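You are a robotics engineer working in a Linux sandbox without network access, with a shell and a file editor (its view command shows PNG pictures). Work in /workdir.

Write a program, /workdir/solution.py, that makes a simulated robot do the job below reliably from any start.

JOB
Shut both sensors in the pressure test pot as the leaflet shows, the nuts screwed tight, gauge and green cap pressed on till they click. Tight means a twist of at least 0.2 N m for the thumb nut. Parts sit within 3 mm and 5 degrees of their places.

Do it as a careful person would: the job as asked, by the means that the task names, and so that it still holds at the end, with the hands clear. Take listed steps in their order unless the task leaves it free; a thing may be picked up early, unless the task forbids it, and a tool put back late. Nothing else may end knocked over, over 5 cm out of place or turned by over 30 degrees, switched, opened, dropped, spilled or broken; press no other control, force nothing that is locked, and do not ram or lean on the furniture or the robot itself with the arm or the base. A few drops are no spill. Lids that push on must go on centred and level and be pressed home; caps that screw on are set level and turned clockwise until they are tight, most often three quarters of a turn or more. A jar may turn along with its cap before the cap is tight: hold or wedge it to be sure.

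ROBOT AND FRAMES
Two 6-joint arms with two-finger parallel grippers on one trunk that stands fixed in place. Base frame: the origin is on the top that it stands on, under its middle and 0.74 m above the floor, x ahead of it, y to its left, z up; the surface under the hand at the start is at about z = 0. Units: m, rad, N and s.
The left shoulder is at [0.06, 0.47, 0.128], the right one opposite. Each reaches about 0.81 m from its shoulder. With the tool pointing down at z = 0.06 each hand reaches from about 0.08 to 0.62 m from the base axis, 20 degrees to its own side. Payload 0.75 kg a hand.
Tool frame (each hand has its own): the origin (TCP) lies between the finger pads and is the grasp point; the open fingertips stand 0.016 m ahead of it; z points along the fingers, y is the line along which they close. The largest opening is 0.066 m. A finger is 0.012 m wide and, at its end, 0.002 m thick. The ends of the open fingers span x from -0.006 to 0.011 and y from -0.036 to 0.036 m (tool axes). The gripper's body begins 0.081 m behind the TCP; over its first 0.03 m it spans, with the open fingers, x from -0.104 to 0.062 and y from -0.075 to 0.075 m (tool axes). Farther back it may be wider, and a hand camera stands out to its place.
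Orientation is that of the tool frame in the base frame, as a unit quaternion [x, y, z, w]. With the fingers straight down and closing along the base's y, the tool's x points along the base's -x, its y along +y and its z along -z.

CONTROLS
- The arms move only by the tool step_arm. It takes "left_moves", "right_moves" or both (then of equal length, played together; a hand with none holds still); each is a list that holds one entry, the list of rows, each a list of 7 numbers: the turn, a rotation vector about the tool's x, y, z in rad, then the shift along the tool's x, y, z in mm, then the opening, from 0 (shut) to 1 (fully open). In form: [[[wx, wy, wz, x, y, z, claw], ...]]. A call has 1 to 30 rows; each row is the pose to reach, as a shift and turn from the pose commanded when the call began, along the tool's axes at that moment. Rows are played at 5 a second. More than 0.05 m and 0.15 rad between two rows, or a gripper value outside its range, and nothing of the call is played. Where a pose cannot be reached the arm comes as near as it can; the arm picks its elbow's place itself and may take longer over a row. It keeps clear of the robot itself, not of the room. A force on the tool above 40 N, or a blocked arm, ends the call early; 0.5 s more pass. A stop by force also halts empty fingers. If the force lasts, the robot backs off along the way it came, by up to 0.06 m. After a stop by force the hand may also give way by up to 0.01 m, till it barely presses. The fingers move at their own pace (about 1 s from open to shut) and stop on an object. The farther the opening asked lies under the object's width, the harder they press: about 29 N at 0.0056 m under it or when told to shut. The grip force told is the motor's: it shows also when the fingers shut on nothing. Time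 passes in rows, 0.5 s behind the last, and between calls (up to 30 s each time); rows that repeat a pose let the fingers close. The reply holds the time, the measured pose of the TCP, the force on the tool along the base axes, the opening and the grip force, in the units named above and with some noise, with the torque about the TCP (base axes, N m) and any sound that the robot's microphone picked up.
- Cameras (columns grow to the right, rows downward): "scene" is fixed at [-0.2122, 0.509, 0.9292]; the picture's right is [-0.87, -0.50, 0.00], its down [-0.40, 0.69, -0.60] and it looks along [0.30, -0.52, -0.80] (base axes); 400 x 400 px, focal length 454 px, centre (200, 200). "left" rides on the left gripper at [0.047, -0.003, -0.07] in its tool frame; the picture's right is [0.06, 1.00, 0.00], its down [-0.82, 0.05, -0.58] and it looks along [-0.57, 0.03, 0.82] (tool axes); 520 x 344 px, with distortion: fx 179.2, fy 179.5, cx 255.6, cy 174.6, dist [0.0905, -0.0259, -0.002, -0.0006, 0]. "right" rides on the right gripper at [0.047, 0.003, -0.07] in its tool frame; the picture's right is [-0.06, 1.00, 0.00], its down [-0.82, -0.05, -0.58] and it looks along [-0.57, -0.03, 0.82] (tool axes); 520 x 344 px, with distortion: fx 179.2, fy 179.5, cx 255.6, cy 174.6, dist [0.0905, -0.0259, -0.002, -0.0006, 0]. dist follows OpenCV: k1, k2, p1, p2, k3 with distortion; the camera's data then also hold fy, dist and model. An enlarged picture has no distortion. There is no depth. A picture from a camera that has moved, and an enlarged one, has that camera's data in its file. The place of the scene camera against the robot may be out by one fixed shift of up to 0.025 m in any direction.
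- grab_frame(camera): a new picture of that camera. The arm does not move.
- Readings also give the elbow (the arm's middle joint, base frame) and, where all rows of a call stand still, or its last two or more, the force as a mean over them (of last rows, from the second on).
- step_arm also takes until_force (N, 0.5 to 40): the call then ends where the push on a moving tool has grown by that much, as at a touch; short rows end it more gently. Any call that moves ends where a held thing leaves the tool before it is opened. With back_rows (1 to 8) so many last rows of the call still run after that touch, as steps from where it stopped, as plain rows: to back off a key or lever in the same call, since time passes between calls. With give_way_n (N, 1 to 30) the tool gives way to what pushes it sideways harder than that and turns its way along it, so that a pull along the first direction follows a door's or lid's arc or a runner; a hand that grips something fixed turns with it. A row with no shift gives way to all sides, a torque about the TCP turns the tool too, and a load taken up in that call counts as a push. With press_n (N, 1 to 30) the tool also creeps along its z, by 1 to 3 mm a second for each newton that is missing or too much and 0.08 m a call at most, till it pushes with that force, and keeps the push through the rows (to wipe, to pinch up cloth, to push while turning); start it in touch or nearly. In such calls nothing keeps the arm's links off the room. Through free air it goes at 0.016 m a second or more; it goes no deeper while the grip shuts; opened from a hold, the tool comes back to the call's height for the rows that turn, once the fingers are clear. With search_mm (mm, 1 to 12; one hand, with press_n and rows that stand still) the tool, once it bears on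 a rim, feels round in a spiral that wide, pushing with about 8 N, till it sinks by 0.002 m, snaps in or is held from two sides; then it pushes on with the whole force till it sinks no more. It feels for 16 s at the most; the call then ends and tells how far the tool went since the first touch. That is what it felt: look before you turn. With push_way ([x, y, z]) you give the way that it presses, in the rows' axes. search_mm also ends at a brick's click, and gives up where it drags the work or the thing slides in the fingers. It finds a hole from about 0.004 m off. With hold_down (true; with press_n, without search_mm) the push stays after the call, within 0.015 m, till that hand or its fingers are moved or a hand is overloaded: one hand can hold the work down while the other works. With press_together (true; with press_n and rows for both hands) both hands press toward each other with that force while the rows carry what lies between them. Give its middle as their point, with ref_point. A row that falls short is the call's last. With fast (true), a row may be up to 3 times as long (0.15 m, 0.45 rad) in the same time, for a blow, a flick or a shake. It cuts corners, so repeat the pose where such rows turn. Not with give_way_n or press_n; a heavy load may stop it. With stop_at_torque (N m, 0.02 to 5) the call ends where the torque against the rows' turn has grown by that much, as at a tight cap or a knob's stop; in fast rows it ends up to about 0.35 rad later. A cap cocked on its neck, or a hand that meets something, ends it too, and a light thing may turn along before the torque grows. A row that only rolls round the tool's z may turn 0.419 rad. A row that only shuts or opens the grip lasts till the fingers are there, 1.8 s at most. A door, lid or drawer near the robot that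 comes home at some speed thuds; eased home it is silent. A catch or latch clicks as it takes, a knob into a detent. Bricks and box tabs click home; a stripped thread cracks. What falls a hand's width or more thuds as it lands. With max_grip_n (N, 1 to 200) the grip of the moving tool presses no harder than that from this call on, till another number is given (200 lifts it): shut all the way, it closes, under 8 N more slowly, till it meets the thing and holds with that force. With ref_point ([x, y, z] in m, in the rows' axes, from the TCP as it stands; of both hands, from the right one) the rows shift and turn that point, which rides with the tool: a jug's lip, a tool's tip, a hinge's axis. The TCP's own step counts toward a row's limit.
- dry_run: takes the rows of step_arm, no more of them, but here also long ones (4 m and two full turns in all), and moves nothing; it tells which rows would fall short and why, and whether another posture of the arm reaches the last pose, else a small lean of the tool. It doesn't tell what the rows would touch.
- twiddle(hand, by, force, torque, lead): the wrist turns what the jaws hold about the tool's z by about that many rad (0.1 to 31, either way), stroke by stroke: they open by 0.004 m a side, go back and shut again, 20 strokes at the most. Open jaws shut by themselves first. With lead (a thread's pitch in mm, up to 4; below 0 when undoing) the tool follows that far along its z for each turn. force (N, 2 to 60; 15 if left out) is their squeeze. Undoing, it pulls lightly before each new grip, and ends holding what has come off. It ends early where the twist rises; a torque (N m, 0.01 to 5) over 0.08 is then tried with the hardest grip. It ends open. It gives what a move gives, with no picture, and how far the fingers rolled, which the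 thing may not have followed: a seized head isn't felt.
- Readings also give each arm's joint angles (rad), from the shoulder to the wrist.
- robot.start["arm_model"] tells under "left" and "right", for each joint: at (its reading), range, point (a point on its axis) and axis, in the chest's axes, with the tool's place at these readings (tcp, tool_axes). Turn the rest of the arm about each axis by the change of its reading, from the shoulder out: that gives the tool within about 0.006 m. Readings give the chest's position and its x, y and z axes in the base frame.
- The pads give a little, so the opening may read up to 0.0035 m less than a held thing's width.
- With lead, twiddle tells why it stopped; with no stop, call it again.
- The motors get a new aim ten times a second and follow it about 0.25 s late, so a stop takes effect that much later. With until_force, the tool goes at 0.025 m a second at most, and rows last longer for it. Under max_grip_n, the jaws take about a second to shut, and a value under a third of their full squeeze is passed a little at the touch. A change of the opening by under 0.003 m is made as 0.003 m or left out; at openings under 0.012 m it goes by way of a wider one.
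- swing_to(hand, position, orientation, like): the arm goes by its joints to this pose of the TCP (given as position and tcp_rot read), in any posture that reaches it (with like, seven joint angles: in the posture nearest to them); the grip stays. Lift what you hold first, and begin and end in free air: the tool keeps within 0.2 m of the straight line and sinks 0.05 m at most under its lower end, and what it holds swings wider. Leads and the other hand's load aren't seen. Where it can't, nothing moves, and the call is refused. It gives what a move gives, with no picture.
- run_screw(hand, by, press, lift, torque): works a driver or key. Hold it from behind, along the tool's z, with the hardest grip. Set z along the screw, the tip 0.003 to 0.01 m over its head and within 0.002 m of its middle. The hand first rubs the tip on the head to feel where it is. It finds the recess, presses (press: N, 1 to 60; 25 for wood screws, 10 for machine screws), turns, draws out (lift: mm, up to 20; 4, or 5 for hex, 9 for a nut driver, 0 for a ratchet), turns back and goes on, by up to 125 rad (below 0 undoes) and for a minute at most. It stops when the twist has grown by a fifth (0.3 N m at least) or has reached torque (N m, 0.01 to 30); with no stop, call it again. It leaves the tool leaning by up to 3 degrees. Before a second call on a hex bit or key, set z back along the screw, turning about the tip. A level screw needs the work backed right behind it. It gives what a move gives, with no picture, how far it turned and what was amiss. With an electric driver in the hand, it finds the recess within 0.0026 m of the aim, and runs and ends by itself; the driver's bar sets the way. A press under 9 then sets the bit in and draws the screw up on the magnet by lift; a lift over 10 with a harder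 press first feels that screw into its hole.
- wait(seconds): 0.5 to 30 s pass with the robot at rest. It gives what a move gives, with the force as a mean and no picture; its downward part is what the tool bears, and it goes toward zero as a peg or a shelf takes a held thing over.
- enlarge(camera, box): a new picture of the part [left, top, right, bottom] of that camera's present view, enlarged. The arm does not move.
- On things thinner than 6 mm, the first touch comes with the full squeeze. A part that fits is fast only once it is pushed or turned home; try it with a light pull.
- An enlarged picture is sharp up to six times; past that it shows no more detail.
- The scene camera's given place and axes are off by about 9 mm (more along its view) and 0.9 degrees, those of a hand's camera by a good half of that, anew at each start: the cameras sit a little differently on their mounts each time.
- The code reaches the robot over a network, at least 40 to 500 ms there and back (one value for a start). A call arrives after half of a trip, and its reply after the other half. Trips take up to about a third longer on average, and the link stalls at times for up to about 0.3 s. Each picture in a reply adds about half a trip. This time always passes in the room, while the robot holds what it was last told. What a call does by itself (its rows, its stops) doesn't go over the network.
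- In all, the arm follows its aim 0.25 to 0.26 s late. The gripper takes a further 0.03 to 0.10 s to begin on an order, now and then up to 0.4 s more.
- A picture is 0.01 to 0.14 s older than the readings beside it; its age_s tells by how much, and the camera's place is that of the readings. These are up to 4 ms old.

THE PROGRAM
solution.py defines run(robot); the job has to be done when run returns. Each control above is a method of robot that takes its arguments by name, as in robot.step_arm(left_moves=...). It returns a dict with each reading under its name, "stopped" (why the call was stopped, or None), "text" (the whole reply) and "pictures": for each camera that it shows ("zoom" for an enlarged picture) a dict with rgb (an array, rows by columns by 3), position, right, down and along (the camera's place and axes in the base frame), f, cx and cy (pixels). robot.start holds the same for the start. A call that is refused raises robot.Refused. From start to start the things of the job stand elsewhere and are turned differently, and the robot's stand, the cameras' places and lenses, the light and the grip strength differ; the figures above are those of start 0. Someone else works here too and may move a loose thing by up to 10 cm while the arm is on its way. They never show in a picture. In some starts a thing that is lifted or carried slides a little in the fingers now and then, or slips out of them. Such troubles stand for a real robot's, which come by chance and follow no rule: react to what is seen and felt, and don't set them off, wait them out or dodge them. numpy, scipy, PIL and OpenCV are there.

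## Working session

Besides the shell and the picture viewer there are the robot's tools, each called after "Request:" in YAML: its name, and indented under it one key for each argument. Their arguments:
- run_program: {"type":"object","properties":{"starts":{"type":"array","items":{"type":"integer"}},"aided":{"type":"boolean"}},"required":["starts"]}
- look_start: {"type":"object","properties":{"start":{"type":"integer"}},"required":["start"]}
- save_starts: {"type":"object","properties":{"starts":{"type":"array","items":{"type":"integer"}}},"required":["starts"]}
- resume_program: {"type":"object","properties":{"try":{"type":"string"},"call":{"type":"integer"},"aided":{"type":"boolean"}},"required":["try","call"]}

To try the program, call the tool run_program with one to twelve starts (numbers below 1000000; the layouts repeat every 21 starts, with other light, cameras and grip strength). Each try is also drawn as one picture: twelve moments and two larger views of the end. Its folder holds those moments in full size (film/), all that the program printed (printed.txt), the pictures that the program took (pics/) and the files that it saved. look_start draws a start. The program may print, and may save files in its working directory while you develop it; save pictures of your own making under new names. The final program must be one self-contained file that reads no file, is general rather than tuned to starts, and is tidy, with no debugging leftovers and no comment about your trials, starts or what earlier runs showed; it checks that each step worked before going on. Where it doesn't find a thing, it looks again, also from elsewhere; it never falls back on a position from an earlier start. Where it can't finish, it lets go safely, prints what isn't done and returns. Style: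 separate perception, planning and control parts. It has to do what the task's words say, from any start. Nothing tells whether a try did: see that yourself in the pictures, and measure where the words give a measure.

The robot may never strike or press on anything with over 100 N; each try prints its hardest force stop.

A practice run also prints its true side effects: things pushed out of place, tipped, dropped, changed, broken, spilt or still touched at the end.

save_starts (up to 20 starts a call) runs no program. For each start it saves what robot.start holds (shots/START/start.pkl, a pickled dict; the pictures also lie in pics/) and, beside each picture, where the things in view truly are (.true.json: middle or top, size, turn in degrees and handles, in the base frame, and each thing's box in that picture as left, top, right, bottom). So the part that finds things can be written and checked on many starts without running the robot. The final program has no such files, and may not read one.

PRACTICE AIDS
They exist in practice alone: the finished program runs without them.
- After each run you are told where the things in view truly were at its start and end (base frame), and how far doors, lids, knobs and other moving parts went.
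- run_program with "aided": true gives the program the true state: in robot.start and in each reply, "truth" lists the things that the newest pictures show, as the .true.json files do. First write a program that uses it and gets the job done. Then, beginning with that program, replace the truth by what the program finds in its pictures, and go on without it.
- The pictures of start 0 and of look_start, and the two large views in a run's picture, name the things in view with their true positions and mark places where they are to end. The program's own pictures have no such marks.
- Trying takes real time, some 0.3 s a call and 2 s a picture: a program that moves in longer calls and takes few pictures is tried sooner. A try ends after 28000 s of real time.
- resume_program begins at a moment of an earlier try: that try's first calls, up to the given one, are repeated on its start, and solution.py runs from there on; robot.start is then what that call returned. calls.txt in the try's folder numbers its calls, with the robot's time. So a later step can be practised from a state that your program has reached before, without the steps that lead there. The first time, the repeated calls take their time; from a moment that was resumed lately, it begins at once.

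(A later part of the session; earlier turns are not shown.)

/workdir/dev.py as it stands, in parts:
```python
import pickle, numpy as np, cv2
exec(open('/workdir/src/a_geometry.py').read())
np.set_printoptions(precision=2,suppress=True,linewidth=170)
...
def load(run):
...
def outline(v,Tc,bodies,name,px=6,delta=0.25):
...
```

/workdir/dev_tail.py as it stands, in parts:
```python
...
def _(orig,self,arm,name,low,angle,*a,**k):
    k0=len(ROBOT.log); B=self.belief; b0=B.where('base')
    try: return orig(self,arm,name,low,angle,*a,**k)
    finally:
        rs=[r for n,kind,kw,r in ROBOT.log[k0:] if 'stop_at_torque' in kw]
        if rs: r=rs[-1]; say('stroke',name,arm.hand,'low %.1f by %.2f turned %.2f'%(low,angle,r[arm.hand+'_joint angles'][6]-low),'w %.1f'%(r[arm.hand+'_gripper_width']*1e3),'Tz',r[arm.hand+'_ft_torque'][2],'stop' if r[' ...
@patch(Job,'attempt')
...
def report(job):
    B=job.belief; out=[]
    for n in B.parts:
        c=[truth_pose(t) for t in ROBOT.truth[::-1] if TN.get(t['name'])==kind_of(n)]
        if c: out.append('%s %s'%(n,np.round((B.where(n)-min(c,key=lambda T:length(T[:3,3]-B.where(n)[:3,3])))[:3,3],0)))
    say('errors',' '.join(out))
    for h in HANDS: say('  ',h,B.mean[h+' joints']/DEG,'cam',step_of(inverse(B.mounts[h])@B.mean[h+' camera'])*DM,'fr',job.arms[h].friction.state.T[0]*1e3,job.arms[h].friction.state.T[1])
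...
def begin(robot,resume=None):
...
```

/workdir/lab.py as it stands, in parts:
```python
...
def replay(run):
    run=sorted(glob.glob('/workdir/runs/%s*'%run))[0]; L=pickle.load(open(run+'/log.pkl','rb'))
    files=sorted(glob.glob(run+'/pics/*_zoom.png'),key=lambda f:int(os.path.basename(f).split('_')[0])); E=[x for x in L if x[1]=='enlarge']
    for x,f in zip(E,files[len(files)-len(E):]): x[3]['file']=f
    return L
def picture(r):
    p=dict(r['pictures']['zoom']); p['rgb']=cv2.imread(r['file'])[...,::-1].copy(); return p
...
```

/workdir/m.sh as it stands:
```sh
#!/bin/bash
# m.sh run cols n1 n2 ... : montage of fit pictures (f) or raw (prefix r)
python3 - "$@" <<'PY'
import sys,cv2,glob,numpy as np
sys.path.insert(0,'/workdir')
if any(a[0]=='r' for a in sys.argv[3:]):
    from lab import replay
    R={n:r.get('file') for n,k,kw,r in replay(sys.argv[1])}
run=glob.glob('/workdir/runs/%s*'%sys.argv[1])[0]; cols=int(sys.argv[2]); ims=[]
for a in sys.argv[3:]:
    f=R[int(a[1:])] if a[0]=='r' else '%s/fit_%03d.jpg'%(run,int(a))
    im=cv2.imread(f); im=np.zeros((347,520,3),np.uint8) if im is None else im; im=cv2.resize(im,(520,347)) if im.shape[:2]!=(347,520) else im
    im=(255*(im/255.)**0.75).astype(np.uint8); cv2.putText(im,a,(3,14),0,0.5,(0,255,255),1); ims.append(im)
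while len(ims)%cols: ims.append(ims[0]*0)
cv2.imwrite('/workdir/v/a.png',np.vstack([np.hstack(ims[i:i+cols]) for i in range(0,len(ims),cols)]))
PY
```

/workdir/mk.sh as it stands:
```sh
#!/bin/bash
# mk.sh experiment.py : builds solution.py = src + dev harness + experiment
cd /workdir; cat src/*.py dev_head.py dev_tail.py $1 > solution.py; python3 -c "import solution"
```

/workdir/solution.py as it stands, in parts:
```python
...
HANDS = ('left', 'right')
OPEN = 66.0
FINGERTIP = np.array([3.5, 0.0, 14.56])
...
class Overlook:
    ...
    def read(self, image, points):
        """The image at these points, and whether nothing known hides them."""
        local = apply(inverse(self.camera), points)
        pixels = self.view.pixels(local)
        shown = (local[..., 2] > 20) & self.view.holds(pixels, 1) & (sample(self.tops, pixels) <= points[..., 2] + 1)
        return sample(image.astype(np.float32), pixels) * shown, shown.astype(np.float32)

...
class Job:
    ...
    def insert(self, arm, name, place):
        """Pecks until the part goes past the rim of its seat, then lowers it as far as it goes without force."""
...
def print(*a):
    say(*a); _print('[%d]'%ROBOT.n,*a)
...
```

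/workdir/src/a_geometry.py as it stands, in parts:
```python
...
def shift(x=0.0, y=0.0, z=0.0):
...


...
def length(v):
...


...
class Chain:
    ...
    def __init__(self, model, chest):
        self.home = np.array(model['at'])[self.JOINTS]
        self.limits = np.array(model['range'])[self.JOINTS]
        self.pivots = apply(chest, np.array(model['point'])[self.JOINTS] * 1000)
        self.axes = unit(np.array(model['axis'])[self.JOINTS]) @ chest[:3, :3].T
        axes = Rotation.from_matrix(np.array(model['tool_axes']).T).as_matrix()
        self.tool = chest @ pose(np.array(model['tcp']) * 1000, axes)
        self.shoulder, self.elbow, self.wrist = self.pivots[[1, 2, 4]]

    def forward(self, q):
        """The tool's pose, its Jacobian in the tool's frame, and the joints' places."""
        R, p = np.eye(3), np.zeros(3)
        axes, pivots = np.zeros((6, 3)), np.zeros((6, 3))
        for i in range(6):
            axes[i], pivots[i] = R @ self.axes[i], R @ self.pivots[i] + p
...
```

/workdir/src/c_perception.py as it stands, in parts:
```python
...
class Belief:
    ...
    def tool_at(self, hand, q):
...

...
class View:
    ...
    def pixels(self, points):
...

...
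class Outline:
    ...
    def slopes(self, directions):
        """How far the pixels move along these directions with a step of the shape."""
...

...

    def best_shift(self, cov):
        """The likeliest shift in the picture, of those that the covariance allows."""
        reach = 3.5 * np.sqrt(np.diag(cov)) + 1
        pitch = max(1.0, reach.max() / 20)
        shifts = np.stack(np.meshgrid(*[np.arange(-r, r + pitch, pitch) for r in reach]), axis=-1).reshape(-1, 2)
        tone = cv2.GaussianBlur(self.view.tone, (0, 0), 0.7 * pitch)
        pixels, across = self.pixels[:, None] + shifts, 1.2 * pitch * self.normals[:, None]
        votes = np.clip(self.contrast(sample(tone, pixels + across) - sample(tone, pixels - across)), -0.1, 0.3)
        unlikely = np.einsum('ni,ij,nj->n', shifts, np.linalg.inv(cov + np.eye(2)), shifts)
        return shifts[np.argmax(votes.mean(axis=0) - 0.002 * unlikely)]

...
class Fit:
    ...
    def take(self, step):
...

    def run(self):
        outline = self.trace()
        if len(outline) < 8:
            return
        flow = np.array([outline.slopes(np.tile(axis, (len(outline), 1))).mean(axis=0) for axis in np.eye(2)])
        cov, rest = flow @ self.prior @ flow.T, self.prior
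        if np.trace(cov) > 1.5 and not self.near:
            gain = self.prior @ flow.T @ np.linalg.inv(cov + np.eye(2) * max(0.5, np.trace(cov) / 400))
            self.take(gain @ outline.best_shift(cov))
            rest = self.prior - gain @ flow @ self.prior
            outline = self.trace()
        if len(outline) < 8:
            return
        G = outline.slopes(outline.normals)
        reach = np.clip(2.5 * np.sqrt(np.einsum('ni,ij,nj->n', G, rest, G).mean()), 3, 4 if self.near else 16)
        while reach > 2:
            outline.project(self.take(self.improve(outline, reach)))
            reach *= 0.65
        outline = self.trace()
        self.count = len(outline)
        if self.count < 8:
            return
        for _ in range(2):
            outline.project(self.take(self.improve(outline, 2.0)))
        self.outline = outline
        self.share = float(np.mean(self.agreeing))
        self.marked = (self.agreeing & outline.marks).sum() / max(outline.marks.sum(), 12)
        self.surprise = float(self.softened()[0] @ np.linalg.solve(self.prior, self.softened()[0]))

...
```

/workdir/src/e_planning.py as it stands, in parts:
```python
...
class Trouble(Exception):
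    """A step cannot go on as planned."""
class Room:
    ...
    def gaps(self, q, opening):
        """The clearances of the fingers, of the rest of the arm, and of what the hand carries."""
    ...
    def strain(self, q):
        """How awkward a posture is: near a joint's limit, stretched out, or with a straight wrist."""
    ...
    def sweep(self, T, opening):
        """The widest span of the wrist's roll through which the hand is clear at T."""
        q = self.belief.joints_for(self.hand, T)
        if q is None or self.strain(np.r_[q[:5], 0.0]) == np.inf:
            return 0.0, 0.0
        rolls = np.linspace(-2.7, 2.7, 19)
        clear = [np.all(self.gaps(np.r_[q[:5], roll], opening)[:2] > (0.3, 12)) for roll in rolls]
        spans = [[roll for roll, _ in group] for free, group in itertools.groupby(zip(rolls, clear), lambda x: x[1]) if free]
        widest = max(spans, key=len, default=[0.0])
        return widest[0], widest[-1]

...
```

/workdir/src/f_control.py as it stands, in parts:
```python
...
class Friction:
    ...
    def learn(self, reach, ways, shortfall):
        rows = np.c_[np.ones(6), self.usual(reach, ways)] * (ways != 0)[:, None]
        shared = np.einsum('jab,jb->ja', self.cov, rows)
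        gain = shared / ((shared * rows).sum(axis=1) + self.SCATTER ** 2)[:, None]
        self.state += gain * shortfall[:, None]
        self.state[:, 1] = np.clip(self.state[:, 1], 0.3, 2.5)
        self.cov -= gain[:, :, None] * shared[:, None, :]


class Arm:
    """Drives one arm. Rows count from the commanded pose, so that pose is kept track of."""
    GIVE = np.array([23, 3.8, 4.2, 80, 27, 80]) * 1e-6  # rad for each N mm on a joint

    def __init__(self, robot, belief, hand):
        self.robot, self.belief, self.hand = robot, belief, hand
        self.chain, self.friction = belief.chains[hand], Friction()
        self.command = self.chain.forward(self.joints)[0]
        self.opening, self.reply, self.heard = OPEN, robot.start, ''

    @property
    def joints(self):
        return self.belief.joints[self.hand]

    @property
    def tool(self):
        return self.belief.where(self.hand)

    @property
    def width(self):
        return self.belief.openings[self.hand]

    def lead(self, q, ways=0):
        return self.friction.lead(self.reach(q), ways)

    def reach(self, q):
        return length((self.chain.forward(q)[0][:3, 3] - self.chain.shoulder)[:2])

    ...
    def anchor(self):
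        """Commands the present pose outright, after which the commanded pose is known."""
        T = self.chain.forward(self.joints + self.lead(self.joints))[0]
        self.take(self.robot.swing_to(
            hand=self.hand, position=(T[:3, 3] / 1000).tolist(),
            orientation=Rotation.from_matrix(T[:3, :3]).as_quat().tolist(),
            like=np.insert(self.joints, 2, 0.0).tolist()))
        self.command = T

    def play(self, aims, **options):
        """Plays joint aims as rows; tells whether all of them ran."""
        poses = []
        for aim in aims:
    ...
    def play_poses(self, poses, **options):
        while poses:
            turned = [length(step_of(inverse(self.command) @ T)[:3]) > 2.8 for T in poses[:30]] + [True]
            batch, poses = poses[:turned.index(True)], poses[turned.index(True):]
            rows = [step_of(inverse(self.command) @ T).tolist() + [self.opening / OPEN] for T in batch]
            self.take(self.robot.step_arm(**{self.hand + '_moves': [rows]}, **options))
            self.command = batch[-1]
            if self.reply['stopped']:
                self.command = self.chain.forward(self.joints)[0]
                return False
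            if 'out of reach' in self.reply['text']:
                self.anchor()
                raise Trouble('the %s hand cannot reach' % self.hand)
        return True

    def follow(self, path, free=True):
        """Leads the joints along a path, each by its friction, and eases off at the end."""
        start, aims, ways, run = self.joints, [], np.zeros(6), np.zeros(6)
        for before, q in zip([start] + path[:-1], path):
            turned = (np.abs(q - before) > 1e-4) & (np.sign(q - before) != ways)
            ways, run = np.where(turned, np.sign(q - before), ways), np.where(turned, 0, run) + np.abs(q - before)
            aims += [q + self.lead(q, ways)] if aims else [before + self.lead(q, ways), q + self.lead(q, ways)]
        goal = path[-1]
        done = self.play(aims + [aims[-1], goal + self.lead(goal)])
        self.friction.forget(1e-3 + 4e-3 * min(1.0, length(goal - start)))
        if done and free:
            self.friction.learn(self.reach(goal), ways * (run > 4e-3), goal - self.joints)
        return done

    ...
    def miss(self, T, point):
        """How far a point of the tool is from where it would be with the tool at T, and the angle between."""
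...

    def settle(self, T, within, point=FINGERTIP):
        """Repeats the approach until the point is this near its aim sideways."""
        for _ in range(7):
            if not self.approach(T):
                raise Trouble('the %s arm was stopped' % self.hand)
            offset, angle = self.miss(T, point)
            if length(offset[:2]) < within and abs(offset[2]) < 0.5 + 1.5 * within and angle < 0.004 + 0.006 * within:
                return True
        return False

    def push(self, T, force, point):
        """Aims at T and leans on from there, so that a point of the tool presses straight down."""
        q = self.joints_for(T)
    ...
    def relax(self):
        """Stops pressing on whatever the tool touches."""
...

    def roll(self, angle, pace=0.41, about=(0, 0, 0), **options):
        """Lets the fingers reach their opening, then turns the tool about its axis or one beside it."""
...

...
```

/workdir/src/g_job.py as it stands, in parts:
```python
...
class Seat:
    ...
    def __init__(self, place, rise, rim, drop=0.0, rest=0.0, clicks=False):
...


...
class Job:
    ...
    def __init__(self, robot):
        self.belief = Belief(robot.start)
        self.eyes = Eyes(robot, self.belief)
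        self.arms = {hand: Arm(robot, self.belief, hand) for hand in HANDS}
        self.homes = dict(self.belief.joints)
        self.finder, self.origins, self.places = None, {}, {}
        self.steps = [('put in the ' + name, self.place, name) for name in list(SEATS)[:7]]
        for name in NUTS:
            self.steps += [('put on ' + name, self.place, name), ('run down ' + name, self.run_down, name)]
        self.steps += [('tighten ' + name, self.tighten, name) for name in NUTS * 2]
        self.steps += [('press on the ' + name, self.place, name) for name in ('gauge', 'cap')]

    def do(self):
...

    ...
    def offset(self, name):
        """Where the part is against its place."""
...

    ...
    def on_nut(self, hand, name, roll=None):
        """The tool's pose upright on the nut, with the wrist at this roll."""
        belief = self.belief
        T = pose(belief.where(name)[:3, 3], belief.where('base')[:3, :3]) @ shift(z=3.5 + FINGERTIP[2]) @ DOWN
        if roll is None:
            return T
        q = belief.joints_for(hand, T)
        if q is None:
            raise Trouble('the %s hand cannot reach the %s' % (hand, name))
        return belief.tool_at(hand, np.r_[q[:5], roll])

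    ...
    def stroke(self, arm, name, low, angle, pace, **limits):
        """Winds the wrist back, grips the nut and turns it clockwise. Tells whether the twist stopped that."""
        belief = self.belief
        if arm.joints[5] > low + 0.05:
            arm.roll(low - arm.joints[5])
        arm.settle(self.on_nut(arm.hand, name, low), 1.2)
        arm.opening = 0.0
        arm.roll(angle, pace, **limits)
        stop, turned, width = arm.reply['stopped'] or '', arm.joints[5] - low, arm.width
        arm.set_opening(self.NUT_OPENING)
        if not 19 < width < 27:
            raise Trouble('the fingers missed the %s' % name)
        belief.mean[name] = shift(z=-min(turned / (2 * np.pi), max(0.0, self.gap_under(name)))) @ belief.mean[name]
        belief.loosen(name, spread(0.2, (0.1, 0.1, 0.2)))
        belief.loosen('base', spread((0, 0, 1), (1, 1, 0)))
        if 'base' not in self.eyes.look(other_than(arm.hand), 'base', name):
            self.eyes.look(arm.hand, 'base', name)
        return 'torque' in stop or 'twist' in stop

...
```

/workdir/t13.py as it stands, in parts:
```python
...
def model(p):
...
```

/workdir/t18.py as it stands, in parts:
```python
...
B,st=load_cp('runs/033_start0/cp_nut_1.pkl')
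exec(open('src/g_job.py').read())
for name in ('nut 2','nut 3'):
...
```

```bash
cd /workdir && python3 - <<'E'
import pickle,glob,numpy as np,sys
np.set_printoptions(precision=1,suppress=True,linewidth=200)
sys.path.insert(0,'.')
import solution
sys.modules['<run_path>']=solution
class U(pickle.Unpickler):
    def find_class(s,m,n):
        if m.startswith('<') : return getattr(solution,n)
        return super().find_class(m,n)
for run in ('038_start0','038_start2'):
  for f in sorted(glob.glob('runs/%s/cp_*.pkl'%run))[::-1]:
    st=U(open(f,'rb')).load()
    print(f[-9:],st['n'],*[(a['fs'][:,0]*1e3) for h,a in st['arms'].items()],*[(a['fs'][:,1]) for h,a in st['arms'].items()])
E
python3 - <<'E'
import pickle,numpy as np
for run in ('038_start0','038_start2','038_start3'):
    L=pickle.load(open('/workdir/runs/%s/log.pkl'%run,'rb'))
    out=[]
    for n,k,kw,r in L:
        if k=='step_arm':
            h='left' if 'left_moves' in kw else 'right'
            if len(kw[h+'_moves'][0])>2: out.append((n,r[h+'_contact_force'][2],np.hypot(*r[h+'_contact_force'][:2])))
    a=np.array(out); print(run,np.percentile(a[:,1],[1,10,50,90,95,99]),[(int(n),f) for n,f,_ in a if f>6.5])
E
```

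```text
cp_21.pkl 21 [ 0.38 -1.51 -1.31  2.07 -4.11 -1.93] [-1.38  0.68 -0.42  0.33 -2.18 -1.51] [1.02 1.03 0.91 0.94 1.03 0.84] [0.98 1.11 1.09 1.   1.1  1.09]
cp_20.pkl 48 [-1.86 -3.62 -1.58  1.86  2.39 -1.56] [-0.12  3.18  1.51 -0.44 -4.84  2.73] [0.96 0.95 1.07 0.74 1.23 0.59] [0.97 1.01 1.14 0.98 1.11 1.07]
cp_19.pkl 89 [ 0.52 -3.43  0.41  3.33 -2.74  0.11] [ 0.93  3.99  1.51 -0.44 -4.84  3.74] [1.08 0.99 1.08 0.92 1.25 0.61] [1.02 1.03 1.14 0.98 1.11 1.14]
cp_18.pkl 129 [ 0.28 -2.2   3.42 -1.83 -1.56  0.35] [ 1.   -1.19 -2.08 -0.13  1.85 -0.16] [1.08 0.97 1.08 0.97 1.24 0.61] [1.04 1.26 1.23 0.97 1.18 1.16]
cp_17.pkl 159 [-2.37  2.23 -0.51  3.56 -1.33 -5.16] [-0.09 -1.72  0.64  1.93  1.21 -1.13] [1.1  0.96 1.08 1.01 1.24 0.61] [0.93 1.29 1.26 0.97 1.16 1.08]
cp_16.pkl 191 [-0.23 -4.43 -1.86  1.33 -1.34  1.99] [-0.83  8.95 -0.42  1.75 -1.3  -2.26] [1.1  1.02 1.01 1.   1.31 0.79] [0.93 1.24 1.26 0.97 1.16 1.07]
cp_15.pkl 218 [-0.77 -4.7   1.62  2.71 -0.69 -0.74] [-0.83  7.17 -1.52  1.75 -1.3  -2.26] [1.07 1.05 0.98 1.03 1.22 0.83] [0.93 1.21 1.3  0.97 1.16 1.07]
cp_14.pkl 248 [ 1.35 -0.09  0.83 -3.84  1.25  4.03] [-1.03 -1.77 -9.54  1.34  2.75  0.15] [1.07 1.02 0.98 0.98 1.22 0.88] [0.93 1.28 1.29 0.96 1.15 1.01]
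cp_13.pkl 275 [ 2.68  1.25  0.83 -7.22  1.25  7.4 ] [-0.29 -1.64  0.75  2.2  -0.67  0.37] [1.06 1.03 0.98 0.96 1.22 0.76] [0.97 1.33 1.28 0.88 1.19 0.98]
cp_12.pkl 333 [ 2.68  0.89  0.83 -7.22 -0.26  7.4 ] [-0.11  5.16 -4.45  1.02  2.73 -0.3 ] [1.06 1.03 0.98 0.96 1.22 0.76] [0.98 1.32 1.25 0.88 1.18 0.99]
cp_11.pkl 363 [ 2.68  2.41 -1.63 -7.22 -1.03  8.9 ] [-0.15 -1.15  1.59  3.05 -1.8  -2.56] [1.06 1.04 1.04 0.96 1.22 0.81] [1.   1.34 1.28 0.88 1.23 0.99]
cp_10.pkl 421 [ 0.87  4.37 -1.63 -2.93 -2.05  6.12] [-0.12  1.98 -1.46  1.82  0.14 -2.43] [1.07 1.02 1.04 0.97 1.2  0.87] [0.97 1.42 1.35 0.88 1.31 0.98]
cp_09.pkl 460 [ 2.39  3.39 -4.82 -2.93 -2.86  5.39] [ 0.66 -1.44  0.18  1.8  -2.33 -1.58] [1.1  1.01 1.02 0.97 1.21 0.85] [0.92 1.34 1.25 0.92 1.32 0.88]
cp_08.pkl 510 [ 2.39  3.39 -4.82 -1.16 -2.86  3.01] [-0.68 -0.53  2.34  1.36 -3.49 -5.66] [1.1  1.01 1.02 0.97 1.21 0.94] [0.93 1.34 1.18 0.92 1.28 0.88]
cp_07.pkl 534 [ 2.39  3.39 -4.78 -1.16 -2.86 -0.56] [-0.4   2.03 -3.54  2.6   0.04 -3.98] [1.1  1.01 1.02 0.97 1.21 1.04] [0.93 1.34 1.11 0.91 1.23 0.88]
cp_06.pkl 557 [-5.18  8.77 -4.78  6.83  2.8  -5.76] [-2.25 21.18 -1.23  6.85  3.14  4.91] [1.2  0.96 1.02 0.98 1.29 1.08] [0.97 1.33 0.96 0.91 1.14 0.92]
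cp_05.pkl 578 [-4.72  5.43 -9.12  8.56  3.82 -5.76] [ 3.72 18.5   3.79  0.38  3.14 18.32] [1.22 0.92 1.02 0.98 1.27 1.08] [1.02 1.27 0.96 0.91 1.14 0.98]
cp_04.pkl 588 [-3.32  1.49 -6.36  8.56  1.76 -1.89] [-0.8  11.21  9.99 -3.27 -0.61  9.72] [1.24 0.9  0.93 0.98 1.29 1.16] [1.02 1.36 0.95 0.92 1.09 0.99]
cp_03.pkl 601 [-1.56  1.78 -4.89  4.92 -3.02  1.43] [-5.2  25.41 -4.6   2.56 -0.42  9.6 ] [1.2  0.9  0.95 0.98 1.21 1.12] [0.99 1.33 0.88 0.83 1.06 1.02]
cp_02.pkl 611 [ 1.26 -2.01 -4.89  1.5  -6.72  6.2 ] [ 3.69 21.22  4.06  0.24 -0.07 18.7 ] [1.25 0.87 0.95 1.05 1.26 1.19] [0.99 1.31 0.88 0.83 1.06 1.04]
cp_01.pkl 644 [ 3.66 -2.16 -4.89 -2.55 -6.97  9.07] [-0.03 11.9   8.35 -3.15 -4.82  7.37] [1.28 0.87 0.95 1.12 1.26 1.23] [0.88 1.27 0.96 0.84 1.12 0.86]
cp_21.pkl 21 [-1.02 -2.88  1.33  2.88 -0.77  1.48] [ 0.09 -0.1   0.23  0.74 -1.44  2.47] [1.04 1.05 1.06 0.94 1.03 1.16] [1.03 0.9  1.08 0.95 1.12 1.05]
cp_20.pkl 55 [ 1.51 -3.87  2.32  2.06 -0.83  2.09] [-1.6   1.47 -0.78  0.74 -1.13  2.47] [1.15 1.22 0.99 0.9  1.07 1.22] [1.03 0.84 1.05 0.95 1.12 1.05]
cp_19.pkl 87 [ 2.09 -0.68 -1.35  0.37 -2.04  1.32] [-1.6   1.38 -0.27  0.74 -3.28  1.51] [1.22 1.23 1.07 0.82 1.23 1.16] [1.03 0.83 1.   0.95 0.97 1.05]
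cp_18.pkl 121 [ 0.94  8.93 -3.87 -2.19 -0.48 -0.28] [-1.97 -2.65 -1.21  1.79 -0.29 -2.96] [1.21 1.11 1.07 0.85 1.23 1.16] [1.   0.95 1.02 0.82 0.93 1.05]
cp_17.pkl 156 [ 2.58  4.4  -2.8  -6.24 -1.93  5.81] [ 0.74 -1.5  -1.93  1.57 -0.02 -1.62] [1.15 1.02 1.02 0.69 1.16 1.15] [0.95 0.98 0.99 0.77 0.86 1.08]
cp_16.pkl 190 [ 1.26 -4.05 -1.74  0.91 -1.56  0.54] [-1.34  2.52  0.66  2.47 -2.86 -1.09] [1.24 1.17 1.11 0.65 1.21 1.07] [0.92 0.95 0.99 0.77 0.86 1.09]
cp_15.pkl 219 [ 2.35 -3.08  2.05  0.39 -2.36  2.7 ] [-1.86  1.75  0.66  2.47 -2.86 -1.09] [1.2  1.14 1.14 0.65 1.17 1.07] [0.94 0.93 0.99 0.77 0.86 1.09]
cp_14.pkl 250 [-0.9   4.94 -0.17  2.91  0.51 -5.73] [ 0.96 -7.67 -5.47  0.04  1.66 -0.06] [1.21 1.08 1.13 0.65 1.16 1.07] [0.89 1.13 1.04 0.78 0.85 0.87]
cp_13.pkl 284 [-0.9   2.79  1.2   2.91  0.51  0.4 ] [-0.28 -0.17 -4.71 -1.71  2.14  0.  ] [1.21 1.05 1.09 0.65 1.16 1.07] [0.84 1.13 1.04 0.77 0.88 0.89]
cp_12.pkl 333 [ 1.91  2.79  1.2  -1.61 -0.48  4.27] [-0.14 -0.09 -3.41  0.2   0.18 -0.71] [1.28 1.05 1.09 0.65 1.17 1.31] [0.83 1.15 1.08 0.78 0.84 0.9 ]
cp_11.pkl 362 [ 2.77  2.46  2.38 -3.08 -2.13  5.49] [-0.23 -2.39 -1.53 -2.87 -0.54 -1.31] [1.3  1.05 1.11 0.66 1.11 1.35] [0.74 1.15 1.12 0.78 0.93 0.99]
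cp_10.pkl 411 [ 2.77  6.36  0.38 -3.08 -2.02  5.49] [-1.84 -1.82  2.83 -0.32 -0.61 -2.28] [1.3  1.03 1.15 0.66 1.11 1.35] [0.75 1.23 1.16 0.8  0.94 0.98]
cp_09.pkl 441 [-2.55  2.34  0.38  6.93 -2.45 -7.42] [-0.05 -0.81 -2.49 -0.57  0.95  0.82] [1.36 0.99 1.15 0.88 1.12 1.53] [0.83 1.21 1.15 0.8  0.94 1.06]
cp_08.pkl 489 [-1.02  2.34  0.38  0.28 -2.06 -0.7 ] [-2.56 -0.61 -1.73  1.22  0.87 -3.51] [1.35 0.99 1.15 0.76 1.12 1.46] [0.83 1.21 1.15 0.75 0.95 1.06]
cp_07.pkl 512 [ 0.12  2.34  0.38 -1.18 -2.06  2.33] [-0.7   0.39 -7.1   0.35  3.24 -1.76] [1.4  0.99 1.15 0.83 1.12 1.61] [0.83 1.2  1.16 0.75 0.95 1.06]
038_start0 [-5.89 -3.4  -0.8   2.1   3.8  15.26] [(323, np.float64(15.4)), (325, np.float64(7.4)), (637, np.float64(21.6)), (638, np.float64(23.9)), (639, np.float64(14.0)), (672, np.float64(8.1)), (673, np.float64(17.2)), (674, np.float64(19.9))]
038_start2 [-7.344 -3.64  -0.7    1.5    2.11   3.7  ] [(293, np.float64(6.9)), (300, np.float64(8.4))]
038_start3 [-4.036 -2.78  -0.5   10.64  18.86  24.326] [(73, np.float64(8.0)), (76, np.float64(17.6)), (77, np.float64(24.2)), (89, np.float64(7.8)), (92, np.float64(19.0)), (93, np.float64(24.9)), (110, np.float64(11.1)), (113, np.float64(13.6)), (114, np.float64(23.2)), (128, np.float64(8.8)), (131, np.float64(15.3)), (139, np.float64(20.9))]
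```

```bash
cd /workdir && cat lab.py && cat t20.py && cat sim.py
```

```text
# offline helpers around the src parts
import pickle, glob, os, sys, time
for _f in sorted(glob.glob('/workdir/src/*.py')): exec(compile(open(_f).read(),_f,'exec'))
np.set_printoptions(precision=2,suppress=True,linewidth=170)
TN={'test pot base':'base','lower seal':'lower seal','upper seal':'upper seal','sensor cradle':'cradle','clear barrel':'barrel','pot lid':'lid','thumb nut':'nut','pressure gauge':'gauge','inlet cap':'cap','finished sensor':'sensor','sensor holder':'holder'}
def truth_poses(truths):
    P={}
    for tr in truths:
        for t in tr or []:
            if t['name'] not in TN: continue
            k=TN[t['name']]; c=np.array(t['centre'])*1000
            T=shift(c[0],c[1],t['foot_top_z'][0]*1000)@turn(z=t['yaw']*DEG)
            if k=='base': T=T@shift(y=15)
            same=[n for n in P if kind_of(n)==k]
            if any(length(P[n][:2,3]-T[:2,3])<8 for n in same): continue
            P[k+(' %d'%(len(same)+1) if k in('nut','sensor') else '')]=T
    return P
def draw(rgb,fits,scale=1):
    im=cv2.resize(rgb,None,fx=scale,fy=scale,interpolation=cv2.INTER_CUBIC)
    for f in fits:
        if not hasattr(f,'outline'): continue
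        for p,ok in zip(f.outline.pixels,f.agreeing):
            cv2.circle(im,tuple(np.round(((p+.5)*scale-.5)*16).astype(int)),12,(0,255,0) if ok else (255,0,255),-1,cv2.LINE_AA,4)
    return im
def sheet(ims,cols,name='v/a.png'):
    h=max(i.shape[0] for i in ims); w=max(i.shape[1] for i in ims)
    ims=[np.pad(i,((0,h-i.shape[0]),(0,w-i.shape[1]),(0,0))) for i in ims]
    while len(ims)%cols: ims.append(ims[0]*0)
    cv2.imwrite(name,np.vstack([np.hstack(ims[i:i+cols]) for i in range(0,len(ims),cols)])[...,::-1])
DM=np.array([1/DEG]*3+[1]*3)
def wire(im,v,Tc,T,shape,col=(0,255,255),sp=3):
    A=inverse(Tc)@T; eye=inverse(A)[:3,3]
    P=apply(A,np.vstack([s.edges(eye,sp)[0] for s in shape.solids])); P=P[P[:,2]>5]
    for p in v.pixels(P):
        if abs(p).max()<3000: cv2.circle(im,tuple(np.round(p*16).astype(int)),8,col,-1,cv2.LINE_AA,4)
    return im
def load_cp(path):
    st=pickle.load(open(path,'rb')); B=Belief(st['start']); B.__dict__.update(st['belief']); B.parts={n:SHAPES[kind_of(n)] for n in st['parts']}; return B,st
def replay(run):
    run=sorted(glob.glob('/workdir/runs/%s*'%run))[0]; L=pickle.load(open(run+'/log.pkl','rb'))
    files=sorted(glob.glob(run+'/pics/*_zoom.png'),key=lambda f:int(os.path.basename(f).split('_')[0])); E=[x for x in L if x[1]=='enlarge']
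    for x,f in zip(E,files[len(files)-len(E):]): x[3]['file']=f
    return L
def picture(r):
    p=dict(r['pictures']['zoom']); p['rgb']=cv2.imread(r['file'])[...,::-1].copy(); return p
def gam(rgb,g=.6): return (255*(np.clip(rgb,0,255)/255)**g).astype(np.uint8)
# offline finder test on survey runs
from lab import *
import sys
TN['leaflet']='leaflet'
class R: pass
V='-v' in sys.argv
og=Eyes.good
def good(self,f):
    ok=og(self,f)
    if f.name=='leaflet': print('      ',f.name,f.count,'%.2f %.1f'%(f.share,f.surprise),ok,f.step*DM)
    return ok
Eyes.good=good
for run in [a for a in sys.argv[1:] if a[0]!='-'] or sorted(os.path.basename(r) for r in glob.glob('runs/035_*'))+['021_start0']:
    L=replay(run); st=pickle.load(open(glob.glob('runs/%s/cp_survey.pkl'%run)[0],'rb'))['start']
    P=truth_poses([st.get('truth')]+[r.get('truth') for n,k,kw,r in L if n<=20])
    B=Belief(st); rb=R(); rb.start=st; E=Eyes(rb,B); F=None; VS=[]; t0=time.time(); first={}
    if V:
        o=Finder.try_at
        def ta(self,ov,name,T,fp,o=o):
            r=o(self,ov,name,T,fp); print('     try',name,T[:2,3],r); return r
        Finder.try_at=ta
    for n,kind,kw,r in L:
        if n>20: break
        if kind!='enlarge': B.sense(r); continue
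        cam=kw['camera']
        if n<5:
            rb.enlarge=lambda **k: {'pictures':{'zoom':picture(r)}}; E.measure_fingers(cam); continue
        F=F or Finder(B,E); VS.append(View(B,cam,picture(r))); F.take_stock(VS[-1])
        if n in (8,12,16,20): F.review(VS)
        for p in B.parts: first.setdefault(p,n)
        if V: print('  ',n,{p:F.votes[p] for p in B.parts})
    B.sense(st); VS.append(View(B,'scene',st['pictures']['scene'])); F.take_stock(VS[-1],[]); print('   scene',step_of(inverse(B.mounts['scene'])@B.mean['scene camera'])*DM, B.doubt(None,'scene camera')*DM)
    t1=time.time(); v=F.place_leaflet(VS)
    print(run,'%.1fs %.1fs'%(t1-t0,time.time()-t1),'leaflet votes',v,'missing',F.missing())
    out=[]
    for p in B.parts:
        T=B.where(p); c=[U for k,U in P.items() if kind_of(k)==kind_of(p)]
        if not c: out.append(p+':?'); continue
        U=min(c,key=lambda U:length((U-T)[:2,3])); per={'base':360,'leaflet':360,'lid':120,'cradle':180,'holder':180,'sensor':180}.get(kind_of(p))
        out.append('%s@%s/%s:%.0f%s'%(p,first.get(p),F.votes.get(p),length((U-T)[:2,3]),'/%.0fd'%wrap((bearing(T[:3,0])-bearing(U[:3,0]))/DEG,per) if per else '')+('z%.1f'%T[2,3] if abs(T[2,3])>1 else ''))
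    print('   ',' '.join(out),flush=True)
# offline planning checks on the saved starts
from lab import *
import json
def world(s):
    st=pickle.load(open('shots/%d/start.pkl'%s,'rb')); B=Belief(st)
    tr=[json.load(open(f)) for f in glob.glob('shots/%d/pics/*.true.json'%s)]
    tr=[t['things'] if isinstance(t,dict) and 'things' in t else t for t in tr]
    TN['leaflet']='leaflet'
    for n,T in truth_poses(tr).items():
        T[2,3]={'lower seal':9,'sensor':4,'gauge':5}.get(kind_of(n),0); B.put(n,T,spread(1,1))
    return B
if __name__=='__main__':
    for s in map(int,sys.argv[1:]):
        B=world(s); out=[]
        for name,seat in SEATS.items():
            if name in B.parts:
                t=time.time(); p=plan_transfer(B,name,B.where('base')@seat.place,seat.drop,seat.rise)
                if p: 
                    T=p[2]@p[1]; out.append('%s:%s/%.0f/%.1fs'%(name,p[0][0],(np.pi-tilt_of(T))/DEG,time.time()-t))
                else: out.append('%s:NONE/%.1fs'%(name,time.time()-t))
            B.put(name,seat.place,spread(1,1),'base')
        print(s,' '.join(out),flush=True)
```

```bash
cd /workdir && ./m.sh 038_start1 3 6 8 10 12 14 16 18 20 21
```

```text
(no output)
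```

View /workdir/v/a.png

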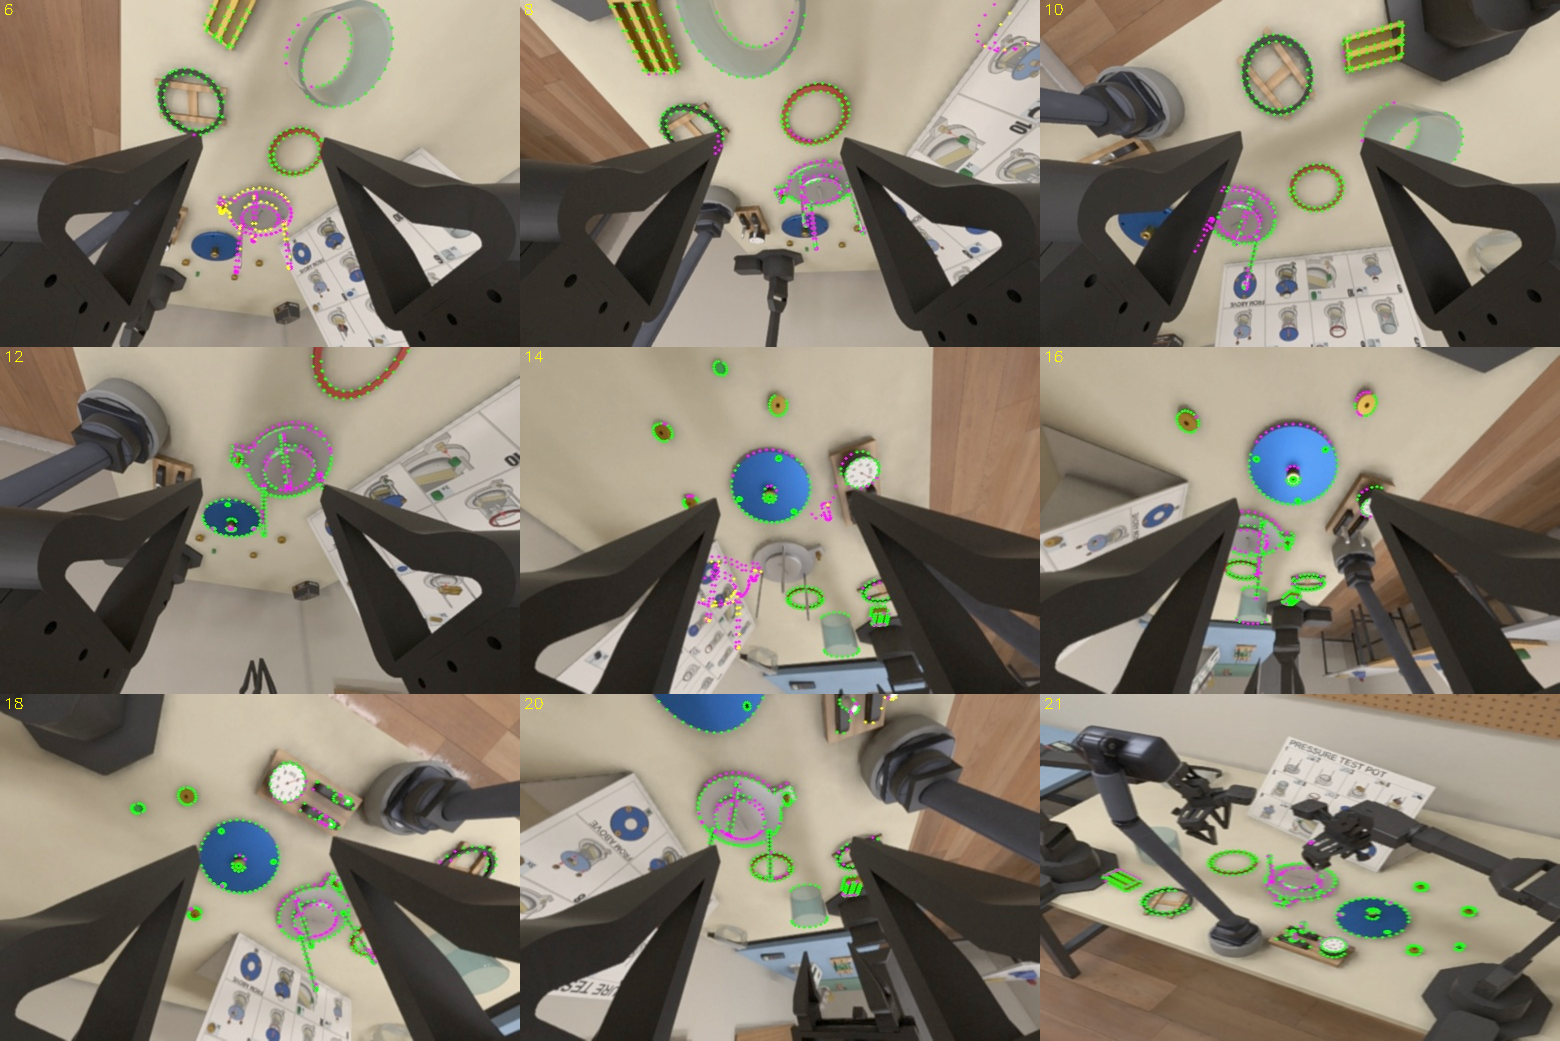

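```bash
cd /workdir
python3 - <<'E'
def sub(f,a,b,n=1):
    s=open(f).read(); assert s.count(a)>=1,(f,a); assert n!=1 or s.count(a)==1,(f,a,s.count(a)); open(f,'w').write(s.replace(a,b))
A,C,E_,F,G='src/a_geometry.py','src/c_perception.py','src/e_planning.py','src/f_control.py','src/g_job.py'
sub(A,"""        self.shoulder, self.elbow, self.wrist = self.pivots[[1, 2, 4]]
""","""        self.shoulder, self.elbow, self.wrist = self.pivots[[1, 2, 4]]
        self.handed = np.sign(self.axes[5] @ self.tool[:3, 2])

    def rolled(self, q, roll):
        \"\"\"The posture with the wrist turned this far about the tool's z from its middle.\"\"\"
        return np.r_[q[:5], self.handed * roll]
""")
sub(E_,"self.gaps(np.r_[q[:5], roll], opening)","self.gaps(self.chain.rolled(q, roll), opening)")
sub(E_,"self.strain(np.r_[q[:5], 0.0])","self.strain(self.chain.rolled(q, 0.0))")
sub(G,"belief.tool_at(hand, np.r_[q[:5], roll])","belief.tool_at(hand, belief.chains[hand].rolled(q, roll))")
sub(G,"""        if arm.joints[5] > low + 0.05:
            arm.roll(low - arm.joints[5])""","""        if arm.wound > low + 0.05:
            arm.roll(low - arm.wound)""")
sub(G,"stop, turned, width = arm.reply['stopped'] or '', arm.joints[5] - low, arm.width","stop, turned, width = arm.stop, arm.wound - low, arm.width")
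sub(G,"shift(z=3.5 + FINGERTIP[2])","shift(z=4.5 + FINGERTIP[2])")
sub(G,"""        self.arms = {hand: Arm(robot, self.belief, hand) for hand in HANDS}
""","""        self.arms = {}
        self.arms.update({hand: Arm(robot, self.belief, hand, self.arms) for hand in HANDS})
""")
sub(F,"""    def __init__(self, robot, belief, hand):
        self.robot, self.belief, self.hand = robot, belief, hand
""","""    def __init__(self, robot, belief, hand, arms):
        self.robot, self.belief, self.hand, self.arms = robot, belief, hand, arms
""")
sub(F,"self.opening, self.reply, self.heard = OPEN, robot.start, ''","self.opening, self.reply, self.heard, self.stop = OPEN, robot.start, '', ''")
sub(F,"""    def lead(self, q, ways=0):""","""    @property
    def wound(self):
        return self.chain.handed * self.joints[5]

    @property
    def bears(self):
        \"\"\"Whether the tool rests on something.\"\"\"
        return self.reply[self.hand + '_contact_force'][2] > 6.5

    def lead(self, q, ways=0):""")
sub(F,"""        self.take(self.robot.swing_to(
            hand=self.hand, position=(T[:3, 3] / 1000).tolist(),
            orientation=Rotation.from_matrix(T[:3, :3]).as_quat().tolist(),
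            like=np.insert(self.joints, 2, 0.0).tolist()))
        self.command = T
""","""        try:
            self.take(self.robot.swing_to(
                hand=self.hand, position=(T[:3, 3] / 1000).tolist(),
                orientation=Rotation.from_matrix(T[:3, :3]).as_quat().tolist(),
                like=np.insert(self.joints, 2, 0.0).tolist()))
        except self.robot.Refused:
            T = self.chain.forward(self.joints)[0]
        self.command = T
""")
sub(F,"""            self.command = batch[-1]
            if self.reply['stopped']:
                self.command = self.chain.forward(self.joints)[0]
                return False
""","""            self.command, self.stop = batch[-1], self.reply['stopped'] or ''
            if self.stop:
                for arm in self.arms.values():
                    arm.anchor()
                return False
""")
sub(F,"        if done and free:","        if done and free and not self.bears:")
sub(F,"""        self.state[:, 1] = np.clip(self.state[:, 1], 0.3, 2.5)""","""        self.state = np.clip(self.state, (-0.012, 0.5), (0.012, 1.8))""")
sub(F,"""            offset, angle = self.miss(T, point)
            if length(offset[:2]) < within and""","""            offset, angle = self.miss(T, point)
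            if self.bears and offset[2] > 3:
                raise Trouble('the %s hand meets something' % self.hand)
            if self.bears and offset[2] > -1 and length(offset[:2]) < 1 + within:
                self.relax()
                return True
            if length(offset[:2]) < within and""")
# perception: per-point flows in the coarse search
sub(C,'''    def best_shift(self, cov):
        """The likeliest shift in the picture, of those that the covariance allows."""''','''    def best_shift(self, cov, flows):
        """The likeliest mean shift in the picture that the covariance allows; each point flows its own way."""''')
sub(C,"pixels, across = self.pixels[:, None] + shifts, 1.2 * pitch * self.normals[:, None]","pixels, across = self.pixels[:, None] + shifts @ flows.transpose(0, 2, 1), 1.2 * pitch * self.normals[:, None]")
sub(C,"""        flow = np.array([outline.slopes(np.tile(axis, (len(outline), 1))).mean(axis=0) for axis in np.eye(2)])
""","""        flows = np.stack([outline.slopes(np.tile(axis, (len(outline), 1))) for axis in np.eye(2)], axis=1)
        flow = flows.mean(axis=0)
""")
sub(C,"outline.best_shift(cov))","outline.best_shift(cov, flows @ gain))")
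E
cat > rp.py <<'E'
# offline replay of a run's replies through the current code: rp.py RUN [last call]
import sys,os,pickle,glob,subprocess,cv2
run=sys.argv[1]; last=int(sys.argv[2]) if len(sys.argv)>2 else 10**9
os.chdir('/workdir'); from lab import replay,picture
L=replay(run); d=sorted(glob.glob('/workdir/runs/%s*'%run))[0]
src=''.join(open(f).read() for f in sorted(glob.glob('src/*.py'))+['dev_head.py','dev_tail.py'])
import types; M=types.ModuleType('<run_path>'); sys.modules['<run_path>']=M; exec(compile(src,'solution.py','exec'),M.__dict__)
st=pickle.load(open(sorted(glob.glob(d+'/cp_*.pkl'))[-1],'rb'))
class End(BaseException): pass
class Fake:
    class Refused(Exception): pass
    start=st['start']; i=0
    def __getattr__(s,k):
        def call(**kw):
            if s.i>=min(len(L),last) or L[s.i][1]!=k: raise End('diverged at %d: %s'%(s.i+1,k))
            r=dict(L[s.i][3]); s.i+=1
            if k=='enlarge': r['pictures']={'zoom':picture(r)}
            return r
        return call
os.makedirs('/workdir/runs/rp',exist_ok=True); os.chdir('/workdir/runs/rp')
if len(sys.argv)>3: exec(open('/workdir/'+sys.argv[3]).read(),M.__dict__)
job=M.begin(Fake())
try: job.do()
except End as e: print(e)
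M.report(job)
E
sed -i "s/r\[arm.hand+'_joint angles'\]\[6\]-low/arm.chain.handed*r[arm.hand+'_joint angles'][6]-low/" dev_tail.py
python3 rp.py 038_start1 28; cut -c1-250 runs/rp/log.txt | tail -12
```

```text
diverged at 28: step_arm
[21|46s]   votes {'upper seal': 9, 'lower seal': 8, 'cradle': 7, 'barrel': 6, 'base': 5, 'lid': 5, 'gauge': 4, 'nut 1': 4, 'nut 2': 2, 'nut 3': 4, 'cap': 3, 'holder': 1, 'sensor 1': 3, 'sensor 2': 2}
[21|46s] errors upper seal [ 4. -6. -1.] lower seal [ 4. -5. -0.] cradle [ 4. -5. -0.] barrel [ 5. -5.  0.] base [ 4. -7.  0.] lid [ 3. -6.  0.] gauge [ 3. -6. -0.] nut 1 [ 4. -5. -0.] nut 2 [ 4. -6.  0.] nut 3 [ 4. -6.  0.] cap [ 4. -7. -0.] holder 
[21|46s]    left [ 0.75  1.29 -4.2  -1.47  0.2  -1.71  0.   -0.75  2.14  0.18  0.66  0.  ] cam [-0.11  0.45 -0.96 -9.16  1.14  2.22] fr [-12. -12.  12. -12.  12. -12.] [0.98 1.17 0.5  1.04 0.97 1.64]
[21|46s]    right [ 0.93 -0.85  0.65 -3.58 -1.21  0.53  0.    0.49 -0.2   0.51 -0.39  0.  ] cam [ 0.15 -0.13  0.34 -5.02 -3.04  1.07] fr [  9.38  12.   -11.24   0.27  -7.21  12.  ] [0.85 1.26 1.16 1.01 0.99 1.19]
[21|46s] CHECKPOINT 21
[21|46s] ===== put in the lower seal
[22|53s] pick lower seal left at [ 22.28 160.77  25.71] lean 10 q [ 1.77  0.02  2.33 -0.2   0.74  1.18]
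[25|58s]   look left lower seal:222/0.94/7
[28|62s] DONE? lower seal [-207.35 -185.55   -5.35] tilt 0.4 yaw 83.3 truth {'centre': [0.053, 0.201, 0.012], 'yaw': -75.0, 'tilt': 0, 'foot_top_z': [0.009, 0.015]}
[28|62s] errors upper seal [ 4. -6. -1.] lower seal [  3. -15.  -0.] cradle [ 4. -5. -0.] barrel [ 5. -5.  0.] base [ 4. -7.  0.] lid [ 3. -6.  0.] gauge [ 3. -6. -0.] nut 1 [ 4. -6. -0.] nut 2 [ 4. -6.  0.] nut 3 [ 4. -6.  0.] cap [ 4. -7. -0.] hold
[28|62s]    left [ 0.75  1.34 -4.12 -1.49  0.23 -1.74  0.   -0.72  1.97  0.13  0.75  0.  ] cam [-0.15  0.47 -0.96 -9.18  1.09  2.23] fr [  7.55  12.   -12.   -12.    12.    12.  ] [1.18 1.19 0.5  1.05 0.96 1.8 ]
[28|62s]    right [ 0.91 -0.88  0.67 -3.58 -1.22  0.53  0.    0.49 -0.19  0.51 -0.39  0.  ] cam [ 0.16 -0.12  0.34 -5.03 -3.04  1.07] fr [  8.17  12.   -11.72  -1.22  -4.97  12.  ] [0.85 1.18 1.15 1.02 0.98 1.19]
```

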